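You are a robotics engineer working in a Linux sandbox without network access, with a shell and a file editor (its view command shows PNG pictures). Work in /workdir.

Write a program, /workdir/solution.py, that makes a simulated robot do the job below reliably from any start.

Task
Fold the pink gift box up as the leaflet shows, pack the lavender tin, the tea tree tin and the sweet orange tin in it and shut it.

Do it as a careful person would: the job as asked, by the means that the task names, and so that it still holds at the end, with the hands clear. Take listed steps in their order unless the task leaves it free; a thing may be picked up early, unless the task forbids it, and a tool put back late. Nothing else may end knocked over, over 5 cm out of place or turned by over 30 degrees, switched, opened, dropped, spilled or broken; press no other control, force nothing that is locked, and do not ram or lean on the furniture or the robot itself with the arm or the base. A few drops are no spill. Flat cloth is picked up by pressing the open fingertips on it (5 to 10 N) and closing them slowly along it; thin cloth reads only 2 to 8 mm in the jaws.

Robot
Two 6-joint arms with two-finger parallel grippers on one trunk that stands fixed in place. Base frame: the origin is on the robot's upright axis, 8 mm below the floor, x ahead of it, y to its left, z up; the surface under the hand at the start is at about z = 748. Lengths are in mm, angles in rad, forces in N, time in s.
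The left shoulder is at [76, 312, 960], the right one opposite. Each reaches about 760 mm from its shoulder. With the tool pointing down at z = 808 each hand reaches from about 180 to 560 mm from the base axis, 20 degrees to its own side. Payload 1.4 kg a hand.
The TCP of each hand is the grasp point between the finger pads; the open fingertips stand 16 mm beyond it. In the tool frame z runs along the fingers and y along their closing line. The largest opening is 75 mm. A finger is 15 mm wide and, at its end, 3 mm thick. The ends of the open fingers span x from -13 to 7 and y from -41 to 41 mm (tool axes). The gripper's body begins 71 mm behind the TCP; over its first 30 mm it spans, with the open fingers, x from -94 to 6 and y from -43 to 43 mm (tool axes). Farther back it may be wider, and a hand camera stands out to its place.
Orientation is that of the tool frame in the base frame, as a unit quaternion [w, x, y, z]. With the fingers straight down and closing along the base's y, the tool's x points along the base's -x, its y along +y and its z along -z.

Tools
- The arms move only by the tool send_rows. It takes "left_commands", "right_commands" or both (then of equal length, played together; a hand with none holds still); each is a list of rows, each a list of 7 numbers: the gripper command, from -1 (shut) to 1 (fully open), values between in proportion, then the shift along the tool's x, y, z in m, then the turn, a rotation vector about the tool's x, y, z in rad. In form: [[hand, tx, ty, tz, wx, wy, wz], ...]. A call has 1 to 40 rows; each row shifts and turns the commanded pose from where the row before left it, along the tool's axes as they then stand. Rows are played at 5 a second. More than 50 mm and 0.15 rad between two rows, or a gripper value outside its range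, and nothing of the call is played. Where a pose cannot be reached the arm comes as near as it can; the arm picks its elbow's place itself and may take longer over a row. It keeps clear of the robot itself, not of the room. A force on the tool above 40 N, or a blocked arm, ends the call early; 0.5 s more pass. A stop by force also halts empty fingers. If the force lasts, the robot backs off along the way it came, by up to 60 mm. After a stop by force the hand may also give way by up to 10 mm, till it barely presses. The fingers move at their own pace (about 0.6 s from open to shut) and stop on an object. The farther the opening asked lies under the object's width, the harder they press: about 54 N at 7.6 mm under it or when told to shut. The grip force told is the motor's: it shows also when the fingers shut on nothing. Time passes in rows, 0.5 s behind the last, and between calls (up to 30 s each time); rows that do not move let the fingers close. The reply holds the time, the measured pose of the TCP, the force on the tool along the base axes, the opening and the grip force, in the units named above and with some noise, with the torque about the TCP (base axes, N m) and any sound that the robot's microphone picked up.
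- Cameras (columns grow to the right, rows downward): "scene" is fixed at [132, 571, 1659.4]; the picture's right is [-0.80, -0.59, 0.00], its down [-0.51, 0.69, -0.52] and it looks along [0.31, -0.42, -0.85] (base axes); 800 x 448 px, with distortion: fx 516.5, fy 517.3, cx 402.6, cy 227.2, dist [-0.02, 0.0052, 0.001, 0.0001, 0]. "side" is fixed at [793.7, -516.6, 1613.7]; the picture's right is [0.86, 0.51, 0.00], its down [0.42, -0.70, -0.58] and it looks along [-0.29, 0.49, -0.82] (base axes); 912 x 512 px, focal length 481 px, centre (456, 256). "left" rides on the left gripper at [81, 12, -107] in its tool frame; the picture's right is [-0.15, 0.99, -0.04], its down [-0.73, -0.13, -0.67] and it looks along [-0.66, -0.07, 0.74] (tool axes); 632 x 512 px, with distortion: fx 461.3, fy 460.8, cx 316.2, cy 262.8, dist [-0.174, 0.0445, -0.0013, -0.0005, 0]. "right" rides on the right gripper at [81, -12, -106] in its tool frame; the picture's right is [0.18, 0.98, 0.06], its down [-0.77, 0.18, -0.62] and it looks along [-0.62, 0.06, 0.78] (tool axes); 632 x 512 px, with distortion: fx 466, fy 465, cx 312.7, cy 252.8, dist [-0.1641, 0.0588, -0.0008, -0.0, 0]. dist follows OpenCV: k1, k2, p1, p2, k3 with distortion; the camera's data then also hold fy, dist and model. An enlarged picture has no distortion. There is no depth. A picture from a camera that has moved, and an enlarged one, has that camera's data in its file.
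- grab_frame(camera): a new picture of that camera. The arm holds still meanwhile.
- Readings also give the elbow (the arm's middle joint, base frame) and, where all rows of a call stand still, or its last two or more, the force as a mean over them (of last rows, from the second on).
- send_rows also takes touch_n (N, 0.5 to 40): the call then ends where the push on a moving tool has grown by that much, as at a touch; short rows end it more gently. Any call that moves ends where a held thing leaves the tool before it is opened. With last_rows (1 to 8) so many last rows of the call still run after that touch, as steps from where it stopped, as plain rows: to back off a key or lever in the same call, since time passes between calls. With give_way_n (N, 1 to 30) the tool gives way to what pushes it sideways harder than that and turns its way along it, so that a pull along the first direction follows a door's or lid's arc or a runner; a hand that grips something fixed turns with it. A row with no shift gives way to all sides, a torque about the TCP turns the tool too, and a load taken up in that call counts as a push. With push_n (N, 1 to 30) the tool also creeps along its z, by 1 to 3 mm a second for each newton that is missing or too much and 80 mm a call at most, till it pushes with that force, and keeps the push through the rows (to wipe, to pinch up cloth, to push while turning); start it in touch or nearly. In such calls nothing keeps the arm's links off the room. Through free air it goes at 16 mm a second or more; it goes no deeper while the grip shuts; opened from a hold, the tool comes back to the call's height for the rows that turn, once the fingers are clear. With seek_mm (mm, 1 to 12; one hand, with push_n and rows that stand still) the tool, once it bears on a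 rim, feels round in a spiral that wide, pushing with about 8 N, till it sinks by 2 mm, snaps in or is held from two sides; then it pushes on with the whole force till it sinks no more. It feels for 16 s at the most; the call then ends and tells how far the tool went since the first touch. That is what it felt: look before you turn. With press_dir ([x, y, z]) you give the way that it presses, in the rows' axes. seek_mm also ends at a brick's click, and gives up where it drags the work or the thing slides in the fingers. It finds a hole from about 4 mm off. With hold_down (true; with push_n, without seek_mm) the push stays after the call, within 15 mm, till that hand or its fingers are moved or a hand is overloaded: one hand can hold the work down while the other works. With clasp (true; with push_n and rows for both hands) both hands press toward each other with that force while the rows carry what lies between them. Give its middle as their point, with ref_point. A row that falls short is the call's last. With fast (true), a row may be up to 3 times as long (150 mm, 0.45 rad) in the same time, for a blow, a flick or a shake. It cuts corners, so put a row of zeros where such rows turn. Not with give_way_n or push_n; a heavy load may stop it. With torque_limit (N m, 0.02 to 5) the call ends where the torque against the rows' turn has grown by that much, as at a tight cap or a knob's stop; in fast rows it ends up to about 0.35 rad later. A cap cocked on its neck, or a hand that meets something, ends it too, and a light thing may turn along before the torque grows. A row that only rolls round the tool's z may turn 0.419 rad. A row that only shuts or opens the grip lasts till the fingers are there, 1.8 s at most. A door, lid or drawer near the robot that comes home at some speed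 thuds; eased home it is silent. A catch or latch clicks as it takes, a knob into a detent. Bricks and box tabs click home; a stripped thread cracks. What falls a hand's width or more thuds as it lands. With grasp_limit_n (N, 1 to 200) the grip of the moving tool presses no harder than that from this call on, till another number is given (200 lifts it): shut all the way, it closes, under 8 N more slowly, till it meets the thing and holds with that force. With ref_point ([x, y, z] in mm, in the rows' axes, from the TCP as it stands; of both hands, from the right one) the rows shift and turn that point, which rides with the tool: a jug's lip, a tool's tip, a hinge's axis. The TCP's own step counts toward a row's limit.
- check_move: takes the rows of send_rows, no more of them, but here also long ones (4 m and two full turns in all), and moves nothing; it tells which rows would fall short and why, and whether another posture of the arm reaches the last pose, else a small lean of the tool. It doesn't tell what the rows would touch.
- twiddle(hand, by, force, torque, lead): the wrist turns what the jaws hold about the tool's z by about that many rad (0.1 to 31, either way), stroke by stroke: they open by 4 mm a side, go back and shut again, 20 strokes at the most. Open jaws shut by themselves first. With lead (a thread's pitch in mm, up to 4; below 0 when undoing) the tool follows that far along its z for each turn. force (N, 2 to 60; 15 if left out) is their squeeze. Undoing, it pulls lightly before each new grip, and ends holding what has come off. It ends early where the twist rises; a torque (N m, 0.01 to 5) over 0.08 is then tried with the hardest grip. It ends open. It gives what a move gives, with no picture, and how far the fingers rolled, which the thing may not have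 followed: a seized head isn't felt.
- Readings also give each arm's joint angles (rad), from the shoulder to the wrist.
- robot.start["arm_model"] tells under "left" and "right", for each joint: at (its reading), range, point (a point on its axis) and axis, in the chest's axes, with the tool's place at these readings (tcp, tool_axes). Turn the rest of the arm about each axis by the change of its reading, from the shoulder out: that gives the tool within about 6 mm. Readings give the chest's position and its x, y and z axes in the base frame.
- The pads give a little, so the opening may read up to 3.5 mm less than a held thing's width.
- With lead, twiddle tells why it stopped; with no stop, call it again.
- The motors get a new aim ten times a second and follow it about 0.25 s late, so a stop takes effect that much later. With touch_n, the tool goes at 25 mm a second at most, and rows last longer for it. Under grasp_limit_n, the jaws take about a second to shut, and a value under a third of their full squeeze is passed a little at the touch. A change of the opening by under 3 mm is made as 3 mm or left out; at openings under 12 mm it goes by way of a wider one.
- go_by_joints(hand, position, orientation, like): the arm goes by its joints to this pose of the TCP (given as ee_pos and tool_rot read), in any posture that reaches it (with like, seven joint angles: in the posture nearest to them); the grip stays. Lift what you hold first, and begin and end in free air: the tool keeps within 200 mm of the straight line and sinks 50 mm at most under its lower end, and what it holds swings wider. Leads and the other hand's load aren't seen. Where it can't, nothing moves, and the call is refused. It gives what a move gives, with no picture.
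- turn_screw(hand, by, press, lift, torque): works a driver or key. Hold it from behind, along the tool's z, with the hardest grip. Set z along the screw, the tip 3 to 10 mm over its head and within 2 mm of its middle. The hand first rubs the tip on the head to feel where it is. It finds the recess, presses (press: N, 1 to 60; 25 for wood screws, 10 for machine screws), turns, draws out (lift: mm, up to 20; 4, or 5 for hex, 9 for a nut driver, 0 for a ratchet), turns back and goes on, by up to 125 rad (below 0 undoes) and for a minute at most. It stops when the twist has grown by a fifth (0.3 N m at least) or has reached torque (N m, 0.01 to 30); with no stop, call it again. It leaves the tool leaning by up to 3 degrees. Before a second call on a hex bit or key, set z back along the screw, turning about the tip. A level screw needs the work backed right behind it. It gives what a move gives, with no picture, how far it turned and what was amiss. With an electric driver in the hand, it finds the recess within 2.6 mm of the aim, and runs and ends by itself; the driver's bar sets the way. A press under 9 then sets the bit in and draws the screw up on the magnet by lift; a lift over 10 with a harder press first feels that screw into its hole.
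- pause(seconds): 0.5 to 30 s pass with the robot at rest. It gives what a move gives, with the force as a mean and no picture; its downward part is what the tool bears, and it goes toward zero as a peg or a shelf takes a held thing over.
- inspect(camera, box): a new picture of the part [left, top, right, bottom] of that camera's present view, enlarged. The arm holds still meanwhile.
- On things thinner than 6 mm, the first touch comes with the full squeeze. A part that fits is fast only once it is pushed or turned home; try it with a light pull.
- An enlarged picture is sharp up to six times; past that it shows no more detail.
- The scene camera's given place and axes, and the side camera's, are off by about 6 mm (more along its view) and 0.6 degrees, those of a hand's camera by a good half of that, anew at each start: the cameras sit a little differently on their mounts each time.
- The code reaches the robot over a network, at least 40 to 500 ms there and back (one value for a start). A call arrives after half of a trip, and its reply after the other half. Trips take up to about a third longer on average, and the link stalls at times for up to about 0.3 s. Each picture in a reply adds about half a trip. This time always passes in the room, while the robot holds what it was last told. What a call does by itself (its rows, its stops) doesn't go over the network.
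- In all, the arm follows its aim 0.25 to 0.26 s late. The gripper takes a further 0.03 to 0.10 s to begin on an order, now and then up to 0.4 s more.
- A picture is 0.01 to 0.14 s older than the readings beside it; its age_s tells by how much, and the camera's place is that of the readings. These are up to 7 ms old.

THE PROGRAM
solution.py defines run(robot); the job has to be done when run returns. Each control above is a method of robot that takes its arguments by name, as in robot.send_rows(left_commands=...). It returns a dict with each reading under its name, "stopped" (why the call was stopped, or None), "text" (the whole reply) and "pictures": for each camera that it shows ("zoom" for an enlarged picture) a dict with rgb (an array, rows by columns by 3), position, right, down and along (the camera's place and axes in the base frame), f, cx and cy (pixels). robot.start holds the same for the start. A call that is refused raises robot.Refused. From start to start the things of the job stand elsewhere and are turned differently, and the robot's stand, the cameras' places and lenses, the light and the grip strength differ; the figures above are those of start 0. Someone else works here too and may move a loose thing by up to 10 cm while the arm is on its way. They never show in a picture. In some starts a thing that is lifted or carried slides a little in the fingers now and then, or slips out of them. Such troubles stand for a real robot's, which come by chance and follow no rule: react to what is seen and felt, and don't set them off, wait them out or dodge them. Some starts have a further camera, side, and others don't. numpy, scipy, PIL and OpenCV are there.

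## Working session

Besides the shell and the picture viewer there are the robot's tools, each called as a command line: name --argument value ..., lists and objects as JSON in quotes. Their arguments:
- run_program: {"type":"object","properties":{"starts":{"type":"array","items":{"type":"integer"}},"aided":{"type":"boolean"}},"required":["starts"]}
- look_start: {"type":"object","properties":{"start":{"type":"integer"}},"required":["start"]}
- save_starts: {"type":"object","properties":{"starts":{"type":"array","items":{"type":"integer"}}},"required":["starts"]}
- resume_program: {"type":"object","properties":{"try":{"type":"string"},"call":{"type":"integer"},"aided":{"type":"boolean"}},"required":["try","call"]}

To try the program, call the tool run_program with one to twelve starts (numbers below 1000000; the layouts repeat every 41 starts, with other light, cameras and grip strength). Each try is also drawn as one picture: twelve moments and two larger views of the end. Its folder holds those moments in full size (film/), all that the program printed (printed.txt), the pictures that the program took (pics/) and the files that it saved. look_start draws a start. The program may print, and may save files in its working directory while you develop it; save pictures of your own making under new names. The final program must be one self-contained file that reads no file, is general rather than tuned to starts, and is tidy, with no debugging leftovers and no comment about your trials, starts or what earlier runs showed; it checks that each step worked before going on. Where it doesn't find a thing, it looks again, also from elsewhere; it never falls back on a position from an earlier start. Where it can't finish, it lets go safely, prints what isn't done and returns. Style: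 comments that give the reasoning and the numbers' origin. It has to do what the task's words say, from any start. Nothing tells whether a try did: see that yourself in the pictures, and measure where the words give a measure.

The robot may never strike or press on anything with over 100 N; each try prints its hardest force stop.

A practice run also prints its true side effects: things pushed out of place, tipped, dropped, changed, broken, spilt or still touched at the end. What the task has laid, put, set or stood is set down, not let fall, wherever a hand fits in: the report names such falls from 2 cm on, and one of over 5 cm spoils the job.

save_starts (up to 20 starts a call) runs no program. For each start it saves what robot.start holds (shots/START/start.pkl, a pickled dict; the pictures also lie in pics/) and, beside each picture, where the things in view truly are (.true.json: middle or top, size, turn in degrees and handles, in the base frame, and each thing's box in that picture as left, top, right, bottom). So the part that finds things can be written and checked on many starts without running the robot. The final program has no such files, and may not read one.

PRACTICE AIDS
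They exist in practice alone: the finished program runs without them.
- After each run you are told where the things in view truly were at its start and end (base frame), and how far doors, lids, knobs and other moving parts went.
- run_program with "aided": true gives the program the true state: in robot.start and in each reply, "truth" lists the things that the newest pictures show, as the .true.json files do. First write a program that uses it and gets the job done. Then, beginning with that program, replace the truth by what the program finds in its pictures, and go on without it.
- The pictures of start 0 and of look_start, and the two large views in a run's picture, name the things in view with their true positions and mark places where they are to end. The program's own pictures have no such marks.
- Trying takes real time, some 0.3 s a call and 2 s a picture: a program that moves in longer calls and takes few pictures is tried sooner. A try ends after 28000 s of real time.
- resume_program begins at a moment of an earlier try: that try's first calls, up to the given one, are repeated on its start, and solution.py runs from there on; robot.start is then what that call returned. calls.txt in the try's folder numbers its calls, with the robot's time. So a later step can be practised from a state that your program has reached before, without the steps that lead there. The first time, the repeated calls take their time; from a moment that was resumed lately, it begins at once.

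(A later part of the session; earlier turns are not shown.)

View /workdir/runs/001_start0/l1.png

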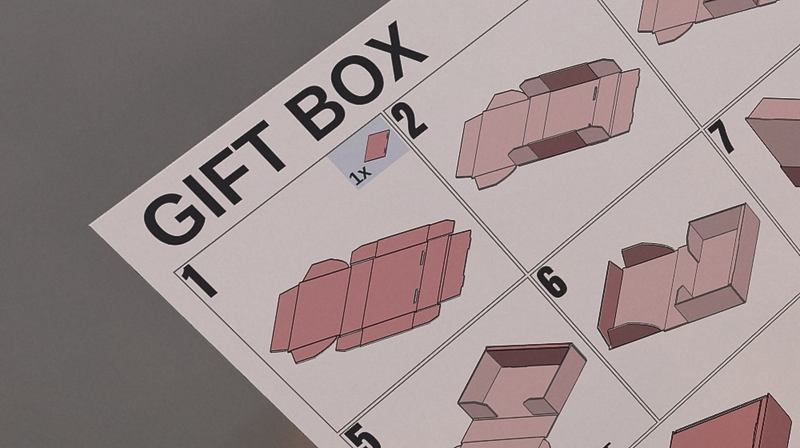

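View /workdir/runs/001_start0/l2.png

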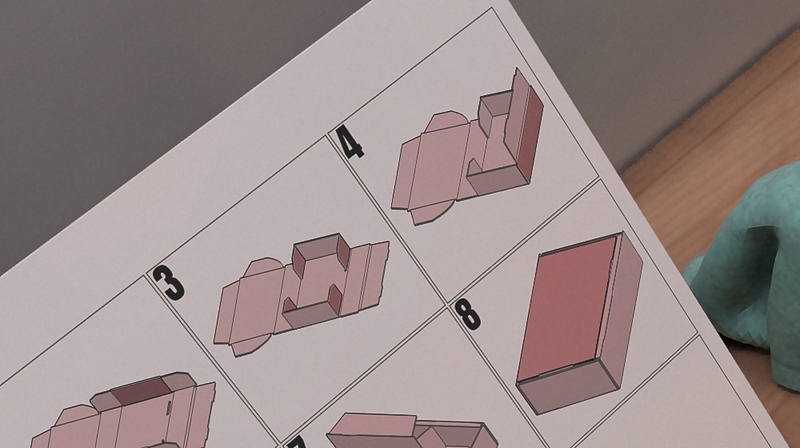

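View /workdir/runs/001_start0/l3.png

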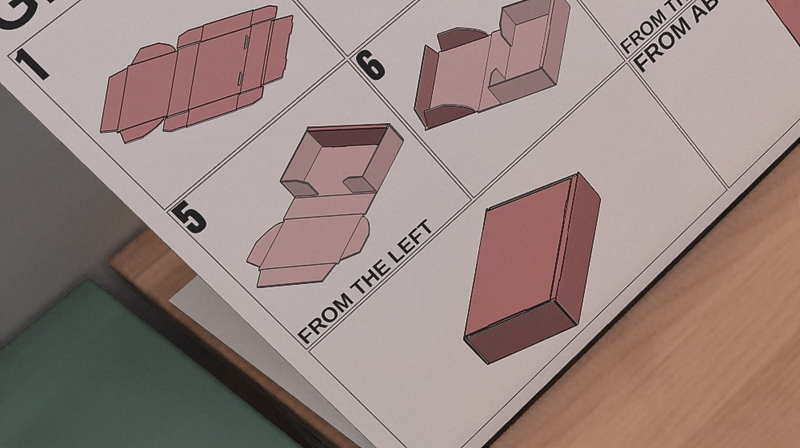

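View /workdir/runs/001_start0/l4.png

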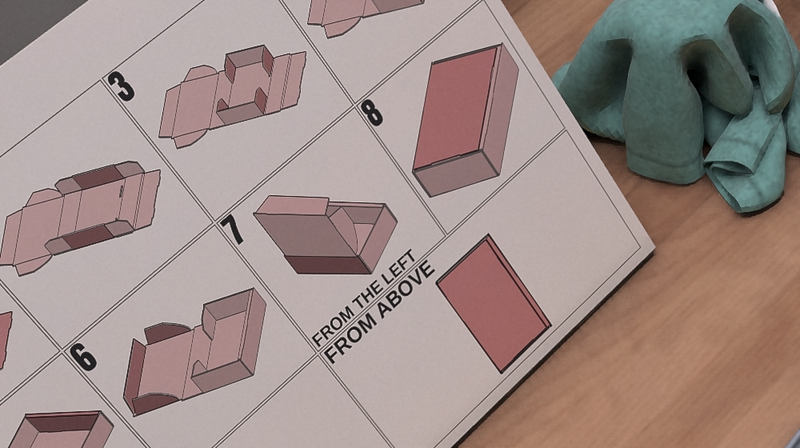

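View /workdir/runs/001_start0/blank.png

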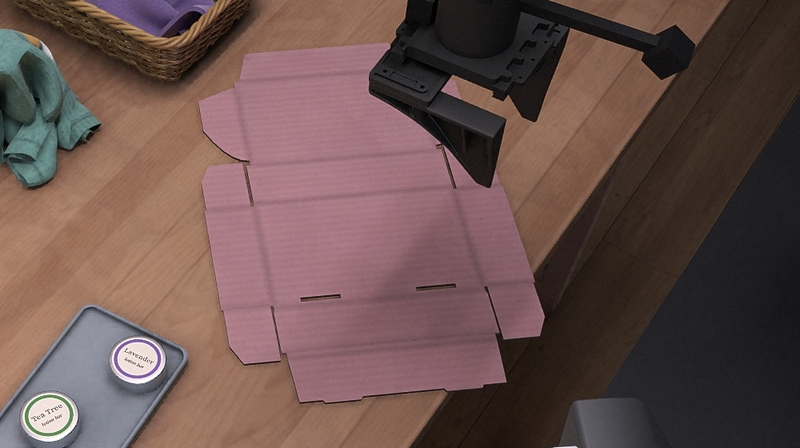

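View /workdir/runs/001_start0/blank2.png

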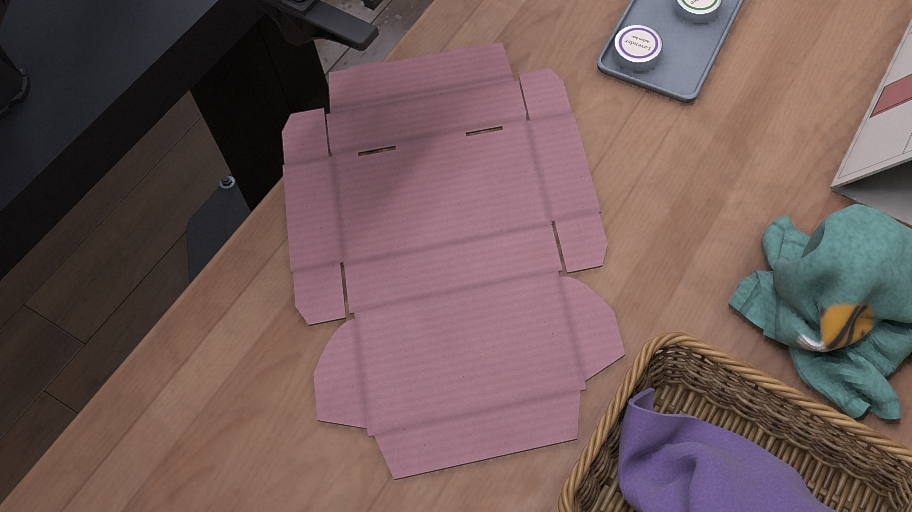

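```bash
cd /workdir; cat shots/0/pics/000_scene.true.json | head -c 5000; echo; python3 - <<'EOF'
import json,glob,pickle
for s in range(20):
    T={}
    for f in sorted(glob.glob(f'shots/{s}/pics/*.true.json')):
        d=json.load(open(f))
        items=d if isinstance(d,list) else d.get('things',d)
        for t in items: T[t['name']]=t
    st=pickle.load(open(f'shots/{s}/start.pkl','rb'))
    b=T.get('pink gift box')
    print(s, list(st['pictures']), b and (b['centre'],b['size'],b['yaw']), [(T[k]['centre']) for k in T if k.endswith('tin')], st['left_ee_pos'], st['right_ee_pos'])
    print('    ',sorted(k.replace('pink gift box ','') for k in T))
EOF
```

```text
{"time_s": 0.0, "things": [{"name": "pink gift box", "centre": [417.0, -132.0, 750.0], "size": [193.0, 123.0, 3.0], "yaw": -137.0, "tilt": 0, "foot_top_z": [748.0, 751.0], "box": [440, 136, 535, 187]}, {"name": "lavender tin", "centre": [503.0, 106.0, 762.0], "size": [50.0, 50.0, 17.0], "yaw": -173.0, "tilt": 0, "foot_top_z": [753.0, 770.0], "box": [379, 198, 403, 222]}, {"name": "pink gift box inside", "top": [418.0, -133.0, 751.0], "size": [166.0, 86.0], "yaw": -137.0}, {"name": "tea tree tin", "centre": [528.0, 195.0, 762.0], "size": [50.0, 50.0, 17.0], "yaw": -112.0, "tilt": 0, "foot_top_z": [753.0, 770.0], "box": [342, 221, 368, 246]}, {"name": "sweet orange tin", "centre": [489.0, 283.0, 762.0], "size": [50.0, 50.0, 17.0], "yaw": -107.0, "tilt": 0, "foot_top_z": [753.0, 770.0]}, {"name": "pink gift box right front ear", "centre": [269.0, -150.0, 750.0], "handles": [[257.0, -131.0, 750.0]], "moves": "turns", "axis": [0.73, 0.68, 0.0], "pivot": [288.0, -172.0, 750.0], "now": -0.0, "shut_open": [90.0, 0.0], "box": [536, 176, 560, 201]}, {"name": "pink gift box front wall", "centre": [358.0, -69.0, 750.0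], "moves": "turns", "axis": [0.73, 0.68, 0.0], "pivot": [375.0, -87.0, 750.0], "now": -0.0, "shut_open": [90.0, 0.0], "box": [448, 179, 542, 206]}, {"name": "pink gift box wall top", "centre": [340.0, -49.0, 750.0], "moves": "turns", "axis": [0.73, 0.68, 0.0], "pivot": [342.0, -52.0, 750.0], "now": -0.0, "shut_open": [90.0, 0.0], "box": [453, 197, 540, 207]}, {"name": "pink gift box right side", "centre": [328.0, -214.0, 750.0], "moves": "turns", "axis": [-0.68, 0.73, 0.0], "pivot": [346.0, -198.0, 750.0], "now": 0.0, "shut_open": [90.0, 0.0], "box": [522, 136, 556, 179]}, {"name": "pink gift box inner wall", "centre": [321.0, -30.0, 750.0], "handles": [[311.0, -18.0, 750.0]], "moves": "turns", "axis": [0.73, 0.68, 0.0], "pivot": [337.0, -47.0, 750.0], "now": -0.0, "shut_open": [90.0, 0.0], "box": [454, 200, 544, 227]}, {"name": "pink gift box right back ear", "centre": [387.0, -276.0, 750.0], "handles": [[404.0, -289.0, 750.0]], "moves": "turns", "axis": [-0.73, -0.68, 0.0], "pivot": [368.0, -257.0, 750.0], "now": 0.0, "shut_open": [90.0, 0.0], "box": [518, 120, 542, 137]}, {"name": "pink gift box back wall", "centre": [475.0, -195.0, 750.0], "moves": "turns", "axis": [-0.73, -0.68, 0.0], "pivot": [459.0, -177.0, 750.0], "now": -0.0, "shut_open": [90.0, 0.0], "box": [436, 121, 522, 144]}, {"name": "pink gift box left front ear", "centre": [445.0, 14.0, 750.0], "handles": [[423.0, 24.0, 750.0]], "moves": "turns", "axis": [0.73, 0.68, 0.0], "pivot": [466.0, -7.0, 750.0], "now": -0.0, "shut_open": [90.0, 0.0], "box": [427, 186, 451, 211]}, {"name": "pink gift box left side", "centre": [505.0, -50.0, 750.0], "moves": "turns", "axis": [0.68, -0.73, 0.0], "pivot": [487.0, -66.0, 750.0], "now": 0.0, "shut_open": [90.0, 0.0], "box": [419, 145, 448, 188]}, {"name": "pink gift box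 left back ear", "centre": [563.0, -112.0, 750.0], "handles": [[570.0, -134.0, 750.0]], "moves": "turns", "axis": [-0.73, -0.68, 0.0], "pivot": [545.0, -92.0, 750.0], "now": 0.0, "shut_open": [90.0, 0.0], "box": [418, 126, 439, 146]}, {"name": "pink gift box right lid wing", "centre": [452.0, -330.0, 750.0], "handles": [[449.0, -349.0, 750.0]], "moves": "turns", "axis": [-0.68, 0.73, 0.0], "pivot": [463.0, -316.0, 750.0], "now": 0.0, "shut_open": [90.0, 0.0], "box": [514, 92, 525, 120]}]}
0 ['scene', 'right', 'left', 'side'] ([417.0, -132.0, 750.0], [193.0, 123.0, 3.0], -137.0) [[503.0, 106.0, 762.0], [528.0, 195.0, 762.0], [489.0, 283.0, 762.0]] [253.1, 478.8, 1011.9] [315.7, -115.2, 960.9]
     ['back wall', 'front wall', 'inner wall', 'inside', 'lavender tin', 'left back ear', 'left front ear', 'left side', 'pink gift box', 'right back ear', 'right front ear', 'right lid wing', 'right side', 'sweet orange tin', 'tea tree tin', 'wall top']
1 ['scene', 'right', 'left', 'side'] ([349.0, -151.0, 734.0], [193.0, 123.0, 3.0], 174.0) [[360.0, 245.0, 746.0], [504.0, 167.0, 746.0], [426.0, 185.0, 746.0]] [356.2, 224.6, 975.2] [322.8, -81.7, 945.8]
     ['back wall', 'front wall', 'inner wall', 'inside', 'lavender tin', 'left back ear', 'left front ear', 'left side', 'pink gift box', 'right back ear', 'right front ear', 'right side', 'sweet orange tin', 'tea tree tin', 'tin tray', 'wall top']
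2 ['scene', 'right', 'left', 'side'] ([484.0, -207.0, 747.0], [193.0, 123.0, 3.0], 144.0) [[386.0, 86.0, 759.0], [460.0, 128.0, 759.0], [509.0, 187.0, 759.0]] [274.3, 447.2, 955.9] [296.3, -151.6, 1023.6]
     ['back wall', 'front wall', 'inner wall', 'inside', 'lavender tin', 'lid', 'lid flap', 'pink gift box', 'right back ear', 'right front ear', 'right lid wing', 'right side', 'sweet orange tin', 'tea tree tin', 'tin tray', 'wall top']
3 ['scene', 'right', 'left', 'side'] ([377.0, -166.0, 751.0], [193.0, 123.0, 3.0], 171.0) [[368.0, 188.0, 763.0], [371.0, 263.0, 763.0], [359.0, 119.0, 763.0]] [324.6, 226.1, 961.8] [311.6, -116.3, 961.9]
     ['back wall', 'front wall', 'inner wall', 'inside', 'lavender tin', 'left front ear', 'left side', 'pink gift box', 'right back ear', 'right front ear', 'right lid wing', 'right side', 'sweet orange tin', 'tea tree tin', 'tin tray', 'wall top']
4 ['scene', 'right', 'left', 'side'] ([441.0, 113.0, 746.0], [193.0, 123.0, 3.0], -155.0) [[506.0, 437.0, 758.0], [351.0, 356.0, 758.0], [410.0, 424.0, 758.0]] [309.7, 381.2, 958.0] [270.8, 26.6, 957.7]
     ['back wall', 'front wall', 'inner wall', 'inside', 'lavender tin', 'left front ear', 'lid', 'pink gift box', 'right back ear', 'right front ear', 'right lid wing', 'right side', 'sweet orange tin', 'tea tree tin', 'tin tray', 'wall top']
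5 ['scene', 'right', 'left', 'side'] ([435.0, -111.0, 746.0], [193.0, 123.0, 3.0], 159.0) [[526.0, 176.0, 758.0], [585.0, 154.0, 758.0], [663.0, 108.0, 758.0]] [256.3, 468.6, 995.8] [353.5, -173.5, 956.3]
     ['back wall', 'front wall', 'inside', 'lavender tin', 'left back ear', 'left lid wing', 'left side', 'lid', 'lid flap', 'pink gift box', 'right back ear', 'right front ear', 'right lid wing', 'right side', 'sweet orange tin', 'tea tree tin']
6 ['scene', 'right', 'left', 'side'] ([455.0, -95.0, 746.0], [193.0, 123.0, 3.0], 168.0) [[520.0, 312.0, 758.0], [375.0, 191.0, 758.0], [433.0, 260.0, 758.0]] [330.3, 217.1, 955.6] [269.5, -47.5, 956.1]
     ['back wall', 'front wall', 'inner wall', 'inside', 'lavender tin', 'left side', 'lid', 'pink gift box', 'right back ear', 'right front ear', 'right lid wing', 'right side', 'sweet orange tin', 'tea tree tin', 'tin tray', 'wall top']
7 ['scene', 'right', 'left', 'side'] ([390.0, -213.0, 739.0], [193.0, 123.0, 3.0], 180.0) [[417.0, 137.0, 751.0], [481.0, 30.0, 751.0], [365.0, 187.0, 751.0]] [312.1, 113.5, 951.1] [297.9, -148.8, 1015.0]
     ['back wall', 'front wall', 'inner wall', 'inside', 'lavender tin', 'left front ear', 'left side', 'pink gift box', 'right back ear', 'right front ear', 'right lid wing', 'right side', 'sweet orange tin', 'tea tree tin', 'tin tray', 'wall top']
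8 ['scene', 'right', 'left', 'side'] ([405.0, -35.0, 744.0], [193.0, 123.0, 3.0], 163.0) [[367.0, 343.0, 756.0], [438.0, 311.0, 756.0], [294.0, 413.0, 756.0]] [265.7, 290.2, 954.5] [270.1, 25.3, 955.6]
     ['back wall', 'front wall', 'inner wall', 'inside', 'lavender tin', 'left side', 'lid', 'pink gift box', 'right back ear', 'right front ear', 'right lid wing', 'right side', 'sweet orange tin', 'tea tree tin', 'tin tray', 'wall top']
9 ['scene', 'right', 'left', 'side'] ([321.0, -173.0, 736.0], [193.0, 123.0, 3.0], 148.0) [[477.0, 78.0, 748.0], [333.0, 97.0, 748.0], [414.0, 80.0, 748.0]] [312.5, 120.5, 980.2] [356.0, -171.3, 947.9]
     ['back wall', 'front wall', 'inner wall', 'inside', 'lavender tin', 'left back ear', 'left front ear', 'left side', 'pink gift box', 'right back ear', 'right front ear', 'right side', 'sweet orange tin', 'tea tree tin', 'tin tray', 'wall top']
10 ['scene', 'right', 'left', 'side'] ([368.0, -157.0, 736.0], [193.0, 123.0, 3.0], 180.0) [[528.0, 209.0, 748.0], [413.0, 94.0, 748.0], [462.0, 143.0, 748.0]] [264.7, 460.1, 1010.5] [295.6, -151.4, 1021.2]
     ['back wall', 'front wall', 'inner wall', 'inside', 'lavender tin', 'left front ear', 'left side', 'lid', 'pink gift box', 'right back ear', 'right front ear', 'right lid wing', 'right side', 'sweet orange tin', 'tea tree tin', 'wall top']
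11 ['scene', 'right', 'left', 'side'] ([414.0, -34.0, 733.0], [193.0, 123.0, 3.0], -159.0) [[468.0, 307.0, 745.0], [520.0, 363.0, 745.0], [376.0, 289.0, 745.0]] [203.0, 519.9, 1005.4] [273.0, -7.4, 944.7]
     ['back wall', 'front wall', 'inner wall', 'inside', 'lavender tin', 'left front ear', 'left side', 'lid', 'pink gift box', 'right back ear', 'right front ear', 'right lid wing', 'right side', 'sweet orange tin', 'tea tree tin', 'wall top']
12 ['scene', 'right', 'left', 'side'] ([459.0, -233.0, 751.0], [193.0, 123.0, 3.0], 139.0) [[624.0, 131.0, 763.0], [581.0, 211.0, 763.0], [628.0, 29.0, 763.0]] [278.8, 443.3, 993.9] [337.9, -199.9, 961.8]
     ['back wall', 'front wall', 'inner wall', 'inside', 'lavender tin', 'left back ear', 'lid', 'lid flap', 'pink gift box', 'right back ear', 'right front ear', 'right lid wing', 'right side', 'sweet orange tin', 'tea tree tin', 'wall top']
13 ['scene', 'right', 'left', 'side'] ([339.0, -30.0, 749.0], [193.0, 123.0, 3.0], 175.0) [[376.0, 262.0, 761.0], [330.0, 328.0, 761.0], [330.0, 430.0, 761.0]] [288.8, 271.2, 959.9] [271.1, -17.5, 960.9]
     ['back wall', 'front wall', 'inner wall', 'inside', 'lavender tin', 'left side', 'lid', 'pink gift box', 'right back ear', 'right front ear', 'right lid wing', 'right side', 'sweet orange tin', 'tea tree tin', 'tin tray', 'wall top']
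14 ['scene', 'right', 'left', 'side'] ([466.0, -81.0, 748.0], [193.0, 123.0, 3.0], 174.0) [[451.0, 225.0, 760.0], [495.0, 178.0, 760.0], [377.0, 261.0, 760.0]] [345.3, 190.4, 958.5] [267.1, -57.8, 988.8]
     ['back wall', 'front wall', 'inner wall', 'inside', 'lavender tin', 'left front ear', 'lid', 'pink gift box', 'right back ear', 'right front ear', 'right lid wing', 'right side', 'sweet orange tin', 'tea tree tin', 'tin tray', 'wall top']
15 ['scene', 'right', 'left', 'side'] ([422.0, -240.0, 737.0], [193.0, 123.0, 3.0], 169.0) [[606.0, 89.0, 749.0], [522.0, 118.0, 749.0], [448.0, 97.0, 749.0]] [357.5, 482.8, 950.3] [291.3, -164.0, 1017.4]
     ['back wall', 'front wall', 'inner wall', 'inside', 'lavender tin', 'left front ear', 'left side', 'lid', 'pink gift box', 'right back ear', 'right front ear', 'right lid wing', 'right side', 'sweet orange tin', 'tea tree tin', 'wall top']
16 ['scene', 'right', 'left', 'side'] ([432.0, -145.0, 736.0], [193.0, 123.0, 3.0], -171.0) [[400.0, 144.0, 748.0], [545.0, 233.0, 748.0], [457.0, 197.0, 748.0]] [346.8, 187.8, 947.5] [313.5, -109.8, 947.4]
     ['back wall', 'front wall', 'inner wall', 'inside', 'lavender tin', 'left front ear', 'left side', 'pink gift box', 'right back ear', 'right front ear', 'right lid wing', 'right side', 'sweet orange tin', 'tea tree tin', 'tin tray', 'wall top']
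17 ['scene', 'right', 'left', 'side'] ([326.0, -320.0, 746.0], [193.0, 123.0, 3.0], 171.0) [[373.0, 65.0, 758.0], [367.0, 0.0, 758.0], [325.0, -93.0, 758.0]] [274.0, 2.6, 959.1] [285.0, -330.8, 957.0]
     ['back wall', 'front wall', 'inner wall', 'inside', 'lavender tin', 'left side', 'lid', 'pink gift box', 'right back ear', 'right front ear', 'right lid wing', 'right side', 'sweet orange tin', 'tea tree tin', 'tin tray', 'wall top']
18 ['scene', 'right', 'left', 'side'] ([495.0, -85.0, 742.0], [193.0, 123.0, 3.0], -155.0) [[440.0, 213.0, 754.0], [414.0, 400.0, 754.0], [423.0, 280.0, 754.0]] [376.9, 262.1, 952.3] [267.4, -58.7, 952.5]
     ['back wall', 'box leaflet', 'front wall', 'inner wall', 'inside', 'lavender tin', 'left front ear', 'pink gift box', 'right back ear', 'right front ear', 'right lid wing', 'right side', 'sweet orange tin', 'tea tree tin', 'tin tray', 'wall top']
19 ['scene', 'right', 'left', 'side'] ([456.0, -67.0, 736.0], [193.0, 123.0, 3.0], -179.0) [[450.0, 378.0, 748.0], [557.0, 224.0, 748.0], [504.0, 287.0, 748.0]] [343.2, 281.1, 980.5] [271.3, -19.4, 947.2]
     ['back wall', 'front wall', 'inner wall', 'inside', 'lavender tin', 'left front ear', 'lid', 'pink gift box', 'right back ear', 'right front ear', 'right lid wing', 'right side', 'sweet orange tin', 'tea tree tin', 'tin tray', 'wall top']
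```

```bash
cd /workdir && python3 - <<'EOF'
import pickle, numpy as np
from PIL import Image
ims=[pickle.load(open(f'shots/{s}/start.pkl','rb'))['pictures']['scene']['rgb'] for s in range(20)]
print([i.shape for i in ims])
for k in range(2):
    W=Image.new('RGB',(1600,448*3))
    for j in range(6):
        W.paste(Image.fromarray(ims[1+k*6+j]),((j%2)*800,(j//2)*448))
    W.save(f'pics/m{k}.png')
EOF
```

```text
[(448, 800, 3), (448, 800, 3), (448, 800, 3), (448, 800, 3), (448, 800, 3), (448, 800, 3), (448, 800, 3), (448, 800, 3), (448, 800, 3), (448, 800, 3), (448, 800, 3), (448, 800, 3), (448, 800, 3), (448, 800, 3), (448, 800, 3), (448, 800, 3), (448, 800, 3), (448, 800, 3), (448, 800, 3), (448, 800, 3)]
```

View /workdir/pics/m0.png

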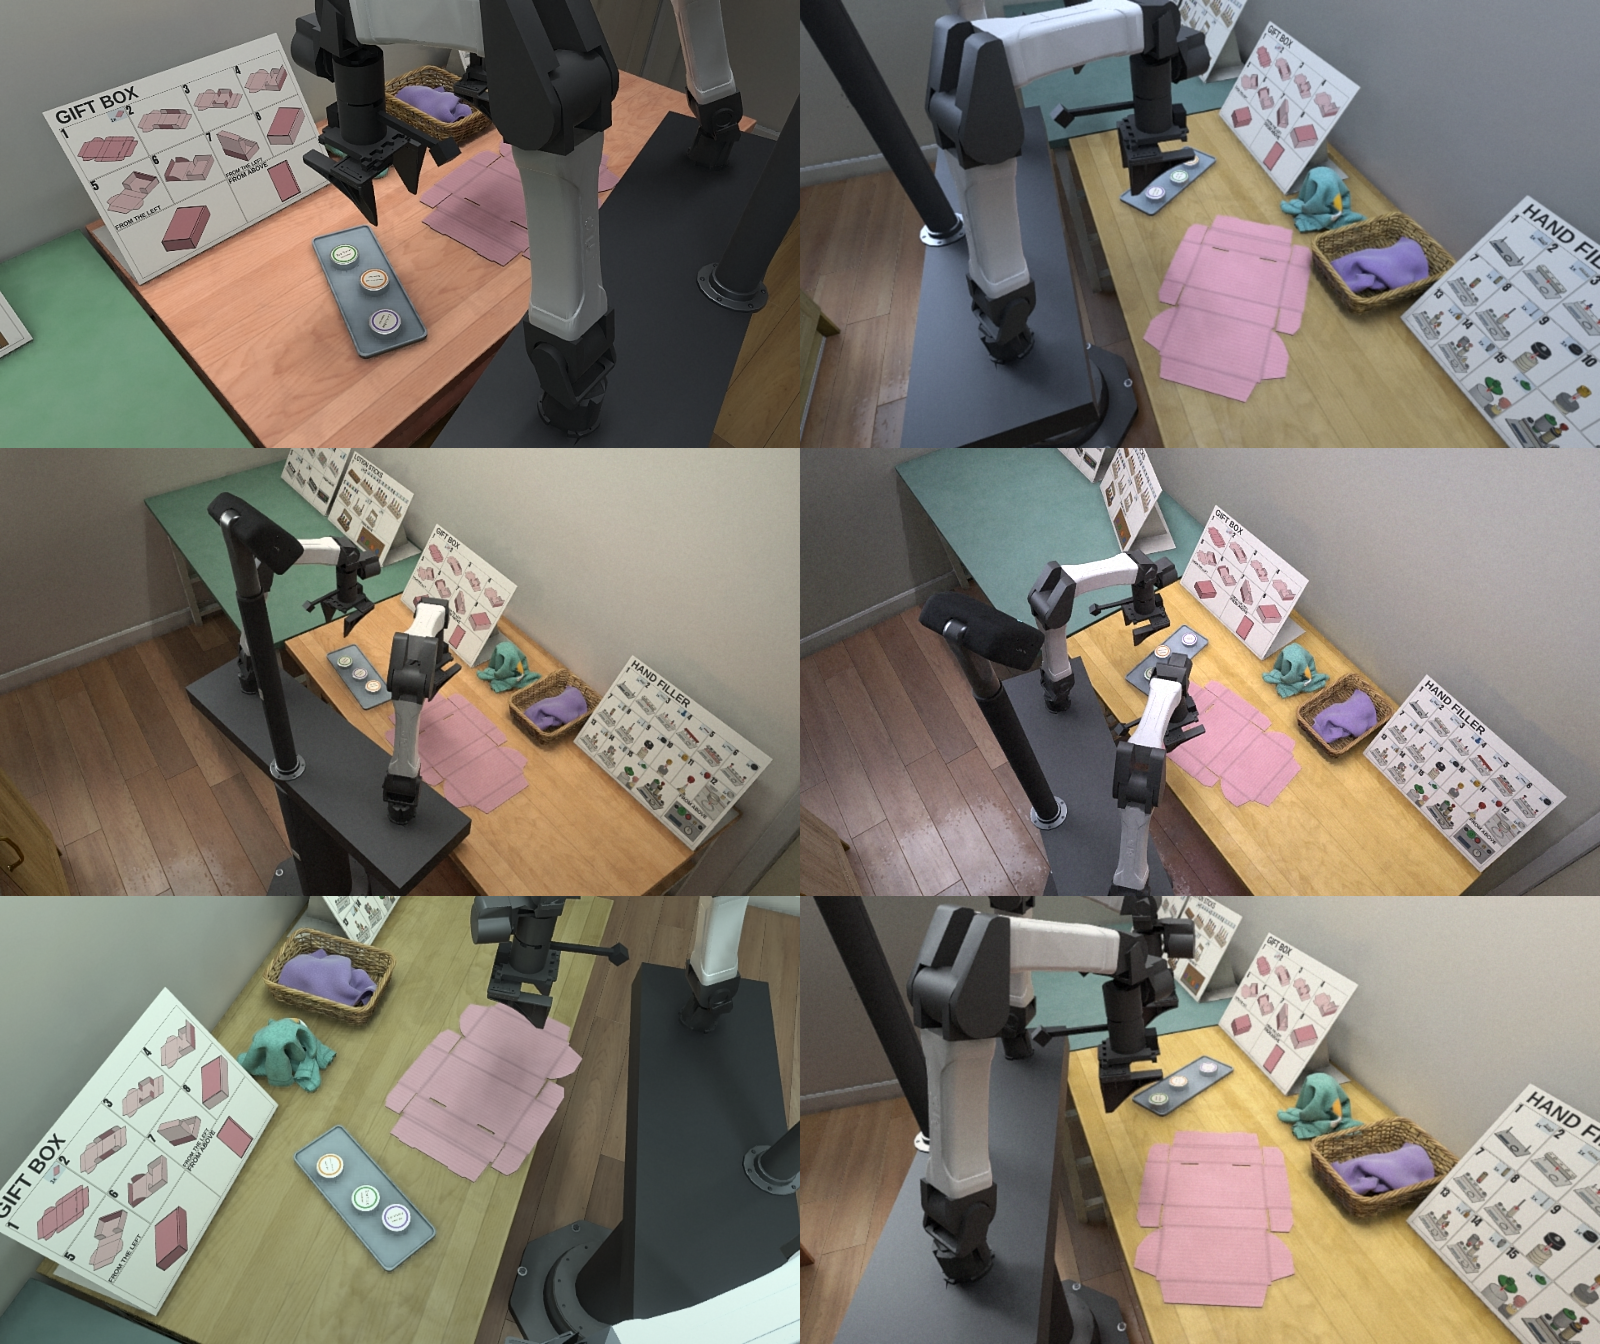

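View /workdir/pics/m1.png

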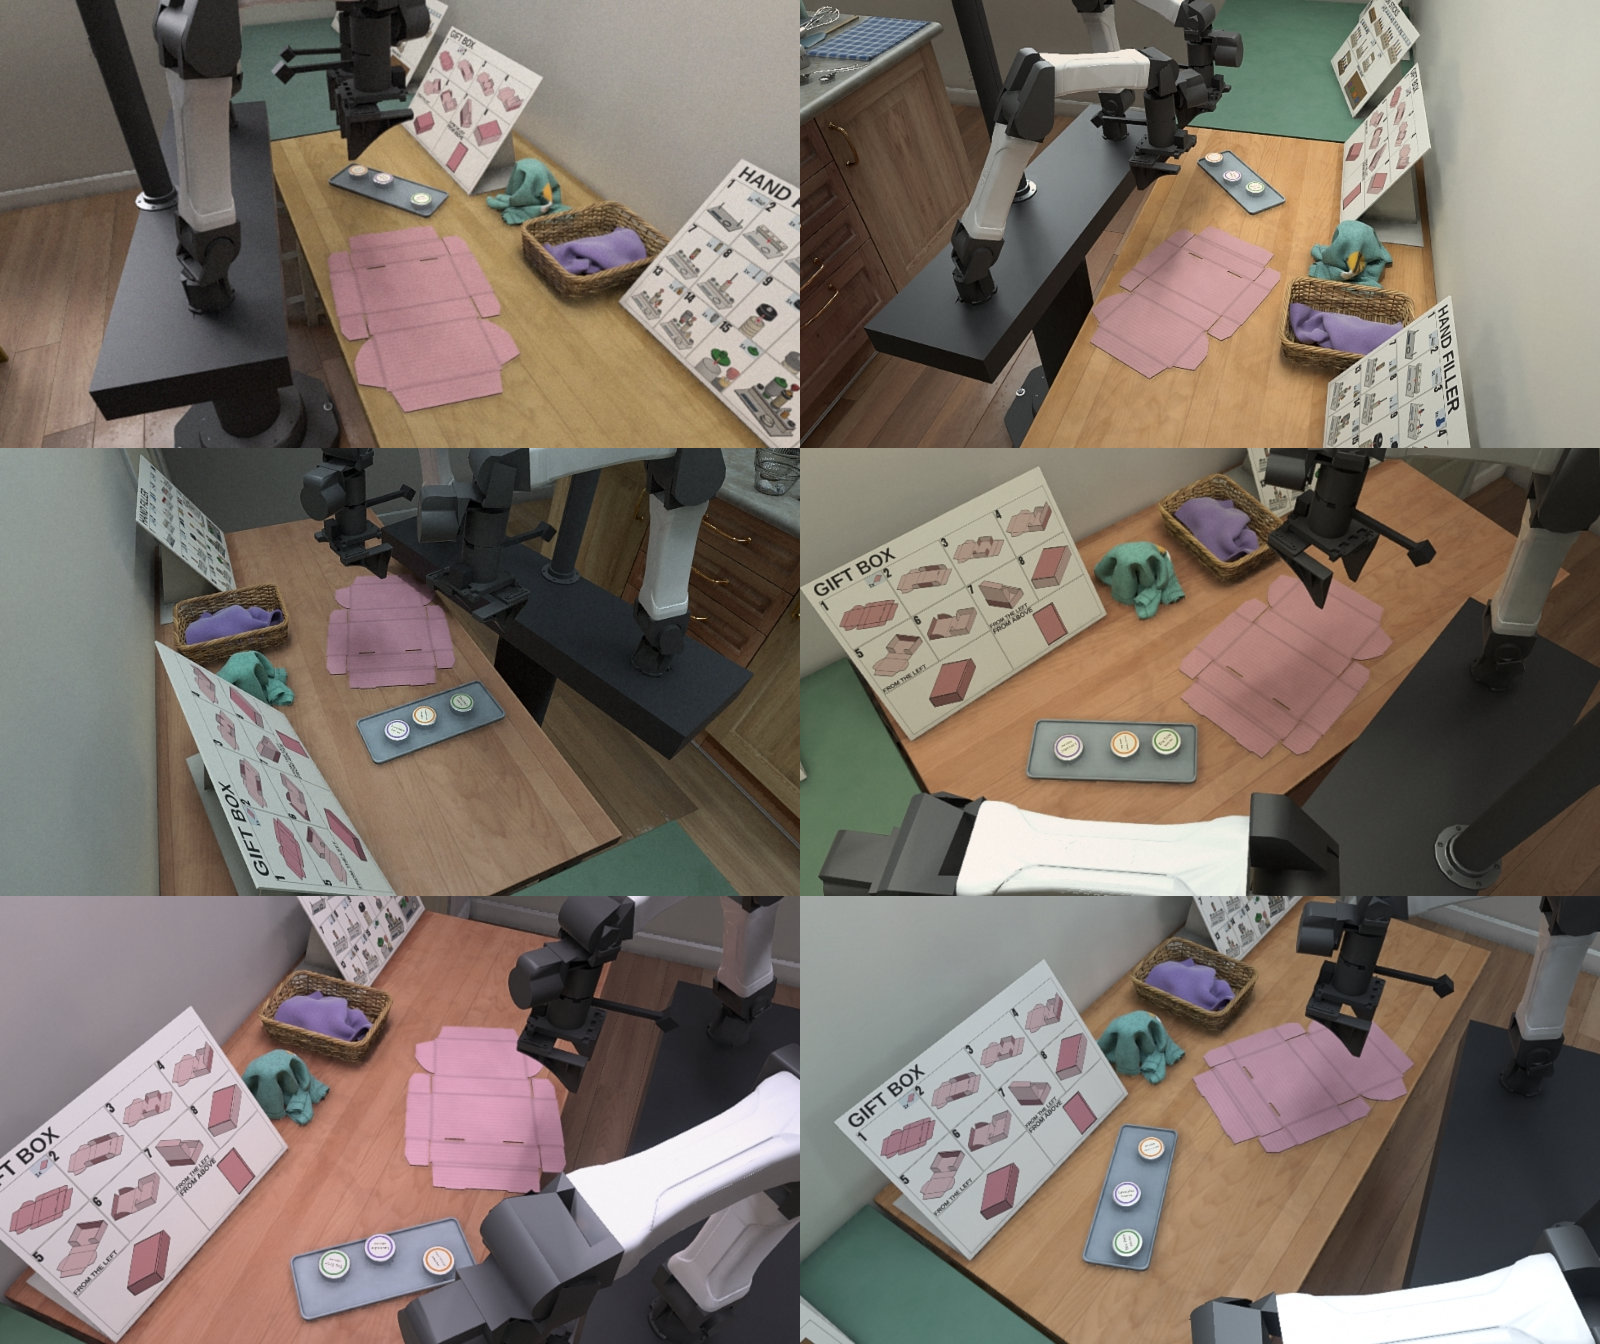

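```bash
cd /workdir && pip list 2>/dev/null | head -50; which gcc g++ cc; python3 - <<'EOF'
import json,glob,pickle,numpy as np,collections
acc=collections.defaultdict(list)
for s in range(20):
    T={}
    for f in sorted(glob.glob(f'shots/{s}/pics/*.true.json')):
        for t in json.load(open(f))['things']: T[t['name']]=t
    b=T['pink gift box']; c=np.array(b['centre']); a=np.radians(b['yaw'])
    R=np.array([[np.cos(a),-np.sin(a),0],[np.sin(a),np.cos(a),0],[0,0,1]])
    for k,t in T.items():
        if k.startswith('pink gift box '):
            k=k[14:]
            for key in('centre','pivot','top'):
                if key in t: acc[k,key].append(R.T@(np.array(t[key])-c))
            if 'handles' in t: acc[k,'handle'].append(R.T@(np.array(t['handles'][0])-c))
            if 'axis' in t: acc[k,'axis'].append(R.T@np.array(t['axis']))
            if 'shut_open' in t: acc[k,'so'].append(t['shut_open']+[t['now']])
        elif s==18: print(t)
for k in sorted(acc): print(k,len(acc[k]),np.round(np.mean(acc[k],0),1),np.round(np.std(acc[k],0),1))
EOF
```

```text
{'name': 'pink gift box', 'centre': [495.0, -85.0, 742.0], 'size': [193.0, 123.0, 3.0], 'yaw': -155.0, 'tilt': 0, 'foot_top_z': [740.0, 743.0], 'box': [538, 212, 674, 276]}
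{'name': 'lavender tin', 'centre': [440.0, 213.0, 754.0], 'size': [50.0, 50.0, 17.0], 'yaw': -11.0, 'tilt': 0, 'foot_top_z': [745.0, 762.0], 'box': [486, 321, 524, 355]}
{'name': 'tea tree tin', 'centre': [414.0, 400.0, 754.0], 'size': [50.0, 50.0, 17.0], 'yaw': -140.0, 'tilt': 0, 'foot_top_z': [745.0, 762.0], 'box': [387, 403, 431, 445]}
{'name': 'sweet orange tin', 'centre': [423.0, 280.0, 754.0], 'size': [50.0, 50.0, 17.0], 'yaw': -51.0, 'tilt': 0, 'foot_top_z': [745.0, 762.0], 'box': [457, 351, 498, 388]}
{'name': 'tin tray', 'centre': [436.0, 301.0, 746.0], 'size': [110.0, 280.0, 11.0], 'yaw': -164.0, 'tilt': 0, 'foot_top_z': [740.0, 751.0], 'box': [360, 302, 543, 473]}
{'name': 'box leaflet', 'centre': [684.0, 363.0, 873.0], 'size': [420.0, 193.0, 265.0], 'yaw': -94.0, 'tilt': 0, 'foot_top_z': [740.0, 1006.0], 'box': [85, 85, 464, 421]}
('back wall', 'axis') 20 [ 1. -0.  0.] [0. 0. 0.]
('back wall', 'centre') 20 [ 0.2 85.7  0. ] [0.6 0.4 0. ]
('back wall', 'pivot') 20 [ 0.  61.6  0. ] [0.4 0.5 0. ]
('back wall', 'so') 20 [90.  0.  0.] [0. 0. 0.]
('front wall', 'axis') 20 [-1.  0.  0.] [0. 0. 0.]
('front wall', 'centre') 20 [ -0.1 -85.9   0. ] [0.5 0.4 0. ]
('front wall', 'pivot') 20 [ -0.  -61.6   0. ] [0.4 0.4 0. ]
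('front wall', 'so') 20 [90.  0.  0.] [0. 0. 0.]
('inner wall', 'axis') 19 [-1.  0.  0.] [0. 0. 0.]
('inner wall', 'centre') 19 [ 1.000e-01 -1.399e+02  0.000e+00] [0.8 0.4 0. ]
('inner wall', 'handle') 19 [   0.  -155.7    0. ] [0.7 0.3 0. ]
('inner wall', 'pivot') 19 [ 1.000e-01 -1.164e+02  0.000e+00] [0.7 0.5 0. ]
('inner wall', 'so') 19 [90.  0.  0.] [0. 0. 0.]
('inside', 'top') 20 [0.  1.8 1.2] [0.4 0.4 0.4]
('left back ear', 'axis') 5 [1. 0. 0.] [0. 0. 0.]
('left back ear', 'centre') 5 [-120.6   84.9    0. ] [0.2 0.4 0. ]
('left back ear', 'handle') 5 [-111.   105.6    0. ] [0.3 0.6 0. ]
('left back ear', 'pivot') 5 [-121.1   58.     0. ] [0.3 0.4 0. ]
('left back ear', 'so') 5 [90.  0.  0.] [0. 0. 0.]
('left front ear', 'axis') 13 [-1.  0.  0.] [0. 0. 0.]
('left front ear', 'centre') 13 [-120.3  -87.4    0. ] [0.6 0.7 0. ]
('left front ear', 'handle') 13 [-110.7 -110.2    0. ] [0.6 0.6 0. ]
('left front ear', 'pivot') 13 [-121.1  -58.2    0. ] [0.5 0.7 0. ]
('left front ear', 'so') 13 [90.  0.  0.] [0. 0. 0.]
('left lid wing', 'axis') 1 [0. 1. 0.] [0. 0. 0.]
('left lid wing', 'centre') 1 [-109.8  168.9    0. ] [0. 0. 0.]
('left lid wing', 'handle') 1 [-123.9  180.6    0. ] [0. 0. 0.]
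('left lid wing', 'pivot') 1 [-92.  167.1   0. ] [0. 0. 0.]
('left lid wing', 'so') 1 [90.  0.  0.] [0. 0. 0.]
('left side', 'axis') 14 [0. 1. 0.] [0. 0. 0.]
('left side', 'centre') 14 [-1.207e+02  1.000e-01  0.000e+00] [0.4 0.6 0. ]
('left side', 'pivot') 14 [-96.4   0.2   0. ] [0.4 0.5 0. ]
('left side', 'so') 14 [90.  0.  0.] [0. 0. 0.]
('lid', 'axis') 13 [1. 0. 0.] [0. 0. 0.]
('lid', 'centre') 13 [  0.  166.3   0. ] [1.1 0.3 0. ]
('lid', 'pivot') 13 [  0.  109.5   0. ] [0.7 0.4 0. ]
('lid', 'so') 13 [90.  0.  0.] [0. 0. 0.]
('lid flap', 'axis') 3 [1. 0. 0.] [0. 0. 0.]
('lid flap', 'centre') 3 [  0.  242.2   0. ] [0.8 0.6 0. ]
('lid flap', 'handle') 3 [ -0.3 254.5   0. ] [0.9 0.3 0. ]
('lid flap', 'pivot') 3 [  0.  222.2   0. ] [0.6 0.5 0. ]
('lid flap', 'so') 3 [90.  0.  0.] [0. 0. 0.]
('right back ear', 'axis') 20 [ 1. -0.  0.] [0. 0. 0.]
('right back ear', 'centre') 20 [120.6  85.2   0. ] [0.5 0.8 0. ]
('right back ear', 'handle') 20 [116.3 105.7   0. ] [0.7 0.8 0. ]
('right back ear', 'pivot') 20 [121.3  58.1   0. ] [0.5 0.7 0. ]
('right back ear', 'so') 20 [90.  0.  0.] [0. 0. 0.]
('right front ear', 'axis') 20 [-1.  0.  0.] [0. 0. 0.]
('right front ear', 'centre') 20 [120.4 -87.5   0. ] [0.5 0.8 0. ]
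('right front ear', 'handle') 20 [ 116.2 -110.3    0. ] [0.7 0.8 0. ]
('right front ear', 'pivot') 20 [121.2 -58.3   0. ] [0.5 0.7 0. ]
('right front ear', 'so') 20 [90.  0.  0.] [0. 0. 0.]
('right lid wing', 'axis') 18 [-0. -1.  0.] [0. 0. 0.]
('right lid wing', 'centre') 18 [109.7 168.8   0. ] [1.  0.7 0. ]
('right lid wing', 'handle') 18 [124.2 180.2   0. ] [1.1 0.7 0. ]
('right lid wing', 'pivot') 18 [ 92.2 166.4   0. ] [1.1 0.5 0. ]
('right lid wing', 'so') 18 [90.  0.  0.] [0. 0. 0.]
('right side', 'axis') 20 [-0. -1.  0.] [0. 0. 0.]
('right side', 'centre') 20 [120.7  -0.    0. ] [0.3 0.8 0. ]
('right side', 'pivot') 20 [96.5 -0.   0. ] [0.4 0.8 0. ]
('right side', 'so') 20 [90.  0.  0.] [0. 0. 0.]
('wall top', 'axis') 19 [-1.  0.  0.] [0. 0. 0.]
('wall top', 'centre') 19 [  -0.  -113.3    0. ] [0.7 0.4 0. ]
('wall top', 'pivot') 19 [   0.  -109.6    0. ] [0.7 0.3 0. ]
('wall top', 'so') 19 [90.  0.  0.] [0. 0. 0.]which: no gcc in (/usr/local/sbin:/usr/local/bin:/usr/sbin:/usr/bin:/sbin:/bin)
which: no g++ in (/usr/local/sbin:/usr/local/bin:/usr/sbin:/usr/bin:/sbin:/bin)
which: no cc in (/usr/local/sbin:/usr/local/bin:/usr/sbin:/usr/bin:/sbin:/bin)
```

```bash
mkdir -p /workdir/dev && cd /workdir && cat > dev/util.py <<'EOF'
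import json,glob,pickle,numpy as np,cv2
from PIL import Image
def load_pic(path):
    d=json.load(open(path.replace('.png','.json')))
    d['rgb']=np.array(Image.open(path).convert('RGB'))
    return d
def project(p,X):
    X=np.asarray(X,float)
    R=np.array([p['right'],p['down'],p['along']],float)
    c=(X-np.array(p['position']))@R.T
    x=c[...,0]/c[...,2]; y=c[...,1]/c[...,2]
    if 'dist' in p:
        k1,k2,p1,p2,k3=p['dist']; r2=x*x+y*y; g=1+k1*r2+k2*r2*r2+k3*r2**3
        x,y=x*g+2*p1*x*y+p2*(r2+2*x*x), y*g+p1*(r2+2*y*y)+2*p2*x*y
    return np.stack([p['f']*x+p['cx'],p.get('fy',p['f'])*y+p['cy']],-1)
def truth(s):
    T={}
    for f in sorted(glob.glob(f'/workdir/shots/{s}/pics/*.true.json')):
        for t in json.load(open(f))['things']: T[t['name']]=t
    return T
def start(s): return pickle.load(open(f'/workdir/shots/{s}/start.pkl','rb'))
def Rz(a): return np.array([[np.cos(a),-np.sin(a),0],[np.sin(a),np.cos(a),0],[0,0,1]])
def rectify(p,c,yaw,xr,yr,sc):
    xs=np.arange(xr[0],xr[1],1/sc); ys=np.arange(yr[1],yr[0],-1/sc)
    G=np.stack(list(np.meshgrid(xs,ys))+[np.zeros((len(ys),len(xs)))],-1)
    uv=project(p,G@Rz(yaw).T+c).astype(np.float32)-0.5
    return cv2.remap(p['rgb'],uv[...,0],uv[...,1],cv2.INTER_CUBIC)
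EOF
cat > solution.py <<'EOF'
import numpy as np, json
def run(robot):
    for y in range(205,440,55):
        for x in (310,390):
            robot.inspect(camera='side', box=[x,y,x+120,y+80])
EOF
```

```text
(no output)
```

run_program --starts '[0]' --aided true

```text
start 0: the program ran to its end; ended at 2 s after 10 calls; force stops 0; side effects: none; picture: runs/003_start0/film.png
truly, at the start (base frame, mm): pink gift box middle [417.0, -132.0, 750.0], turned -137.0 degrees; lavender tin middle [503.0, 106.0, 762.0], turned -173.0 degrees; pink gift box inside top [418.0, -133.0, 751.0], turned -137.0 degrees; tea tree tin middle [528.0, 195.0, 762.0], turned -112.0 degrees; sweet orange tin middle [489.0, 283.0, 762.0], turned -107.0 degrees; pink gift box right front ear middle [269.0, -150.0, 750.0], turned to -0.0 degrees (shut 90.0, open 0.0); pink gift box front wall middle [358.0, -69.0, 750.0], turned to -0.0 degrees (shut 90.0, open 0.0); pink gift box wall top middle [340.0, -49.0, 750.0], turned to -0.0 degrees (shut 90.0, open 0.0); pink gift box right side middle [328.0, -214.0, 750.0], turned to 0.0 degrees (shut 90.0, open 0.0); pink gift box inner wall middle [321.0, -30.0, 750.0], turned to -0.0 degrees (shut 90.0, open 0.0); pink gift box right back ear middle [387.0, -276.0, 750.0], turned to 0.0 degrees (shut 90.0, open 0.0); pink gift box back wall middle [475.0, -195.0, 750.0], turned to -0.0 degrees (shut 90.0, open 0.0); pink gift box left front ear middle [445.0, 14.0, 750.0], turned to -0.0 degrees (shut 90.0, open 0.0); pink gift box left side middle [505.0, -50.0, 750.0], turned to 0.0 degrees (shut 90.0, open 0.0); pink gift box left back ear middle [563.0, -112.0, 750.0], turned to 0.0 degrees (shut 90.0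, open 0.0); pink gift box right lid wing middle [452.0, -330.0, 750.0], turned to 0.0 degrees (shut 90.0, open 0.0)
truly, at the end (base frame, mm): pink gift box middle [417.0, -132.0, 750.0], turned -137.0 degrees; lavender tin middle [503.0, 106.0, 762.0], turned -173.0 degrees; pink gift box inside top [418.0, -133.0, 751.0], turned -137.0 degrees; tea tree tin middle [528.0, 195.0, 762.0], turned -112.0 degrees; sweet orange tin middle [489.0, 283.0, 762.0], turned -107.0 degrees; pink gift box right front ear middle [269.0, -150.0, 750.0], turned to -0.0 degrees (shut 90.0, open 0.0); pink gift box front wall middle [358.0, -69.0, 750.0], turned to -0.0 degrees (shut 90.0, open 0.0); pink gift box wall top middle [340.0, -49.0, 750.0], turned to -0.0 degrees (shut 90.0, open 0.0); pink gift box right side middle [328.0, -214.0, 750.0], turned to 0.0 degrees (shut 90.0, open 0.0); pink gift box inner wall middle [321.0, -30.0, 750.0], turned to -0.0 degrees (shut 90.0, open 0.0); pink gift box right back ear middle [387.0, -276.0, 750.0], turned to 0.0 degrees (shut 90.0, open 0.0); pink gift box back wall middle [475.0, -195.0, 750.0], turned to -0.0 degrees (shut 90.0, open 0.0); pink gift box left front ear middle [445.0, 14.0, 750.0], turned to -0.0 degrees (shut 90.0, open 0.0); pink gift box left side middle [505.0, -50.0, 750.0], turned to 0.0 degrees (shut 90.0, open 0.0); pink gift box left back ear middle [563.0, -112.0, 750.0], turned to 0.0 degrees (shut 90.0, open 0.0); pink gift box right lid wing middle [452.0, -330.0, 750.0], turned to 0.0 degrees (shut 90.0, open 0.0)
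truly, parts that move: pink gift box right front ear turns from 90 (shut) to 0 (open) degrees: -0 at the start, -0 to -0 on the way, -0 at the end; pink gift box front wall turns from 90 (shut) to 0 (open) degrees: -0 at the start, -0 to -0 on the way, -0 at the end; pink gift box wall top turns from 90 (shut) to 0 (open) degrees: -0 at the start, -0 to -0 on the way, -0 at the end; pink gift box right side turns from 90 (shut) to 0 (open) degrees: 0 at the start, 0 to 0 on the way, 0 at the end; pink gift box inner wall turns from 90 (shut) to 0 (open) degrees: -0 at the start, -0 to -0 on the way, -0 at the end; pink gift box right back ear turns from 90 (shut) to 0 (open) degrees: 0 at the start, 0 to 0 on the way, 0 at the end; pink gift box back wall turns from 90 (shut) to 0 (open) degrees: -0 at the start, -0 to -0 on the way, -0 at the end; pink gift box left front ear turns from 90 (shut) to 0 (open) degrees: -0 at the start, -0 to -0 on the way, -0 at the end
```

```bash
cd /workdir && cat > dev/mosaic.py <<'EOF'
import sys; sys.path.insert(0,'/workdir/dev')
from util import *
sc=3
xr=(-165,165); yr=(-185,280)
acc=0;w=0
for f in sorted(glob.glob('runs/003_start0/pics/*zoom.png')):
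    p=load_pic(f)
    im=rectify(p,np.array([417,-132,751.]),np.radians(-137),xr,yr,sc).astype(float)
    q=dict(p); q['rgb']=np.full_like(p['rgb'],255)
    m=rectify(q,np.array([417,-132,751.]),np.radians(-137),xr,yr,sc)[...,0]>250
    m=cv2.erode(m.astype(np.uint8),np.ones((5,5)))[...,None]
    acc=acc+im*m; w=w+m
im=(acc/np.maximum(w,1)).astype(np.uint8)
np.save('pics/mosaic.npy',im)
for x in range(-160,161,20):
    u=int((x-xr[0])*sc); cv2.putText(im,str(x),(u-12,12),0,0.4,(255,255,255))
    for y in range(-180,281,20):
        v=int((yr[1]-y)*sc); cv2.circle(im,(u,v),1,(0,0,255),-1)
        if x==0: cv2.putText(im,str(y),(0,v+4),0,0.4,(255,255,255))
Image.fromarray(im).save('pics/mosaic.png')
EOF
python3 dev/mosaic.py
```

```text
(no output)
```

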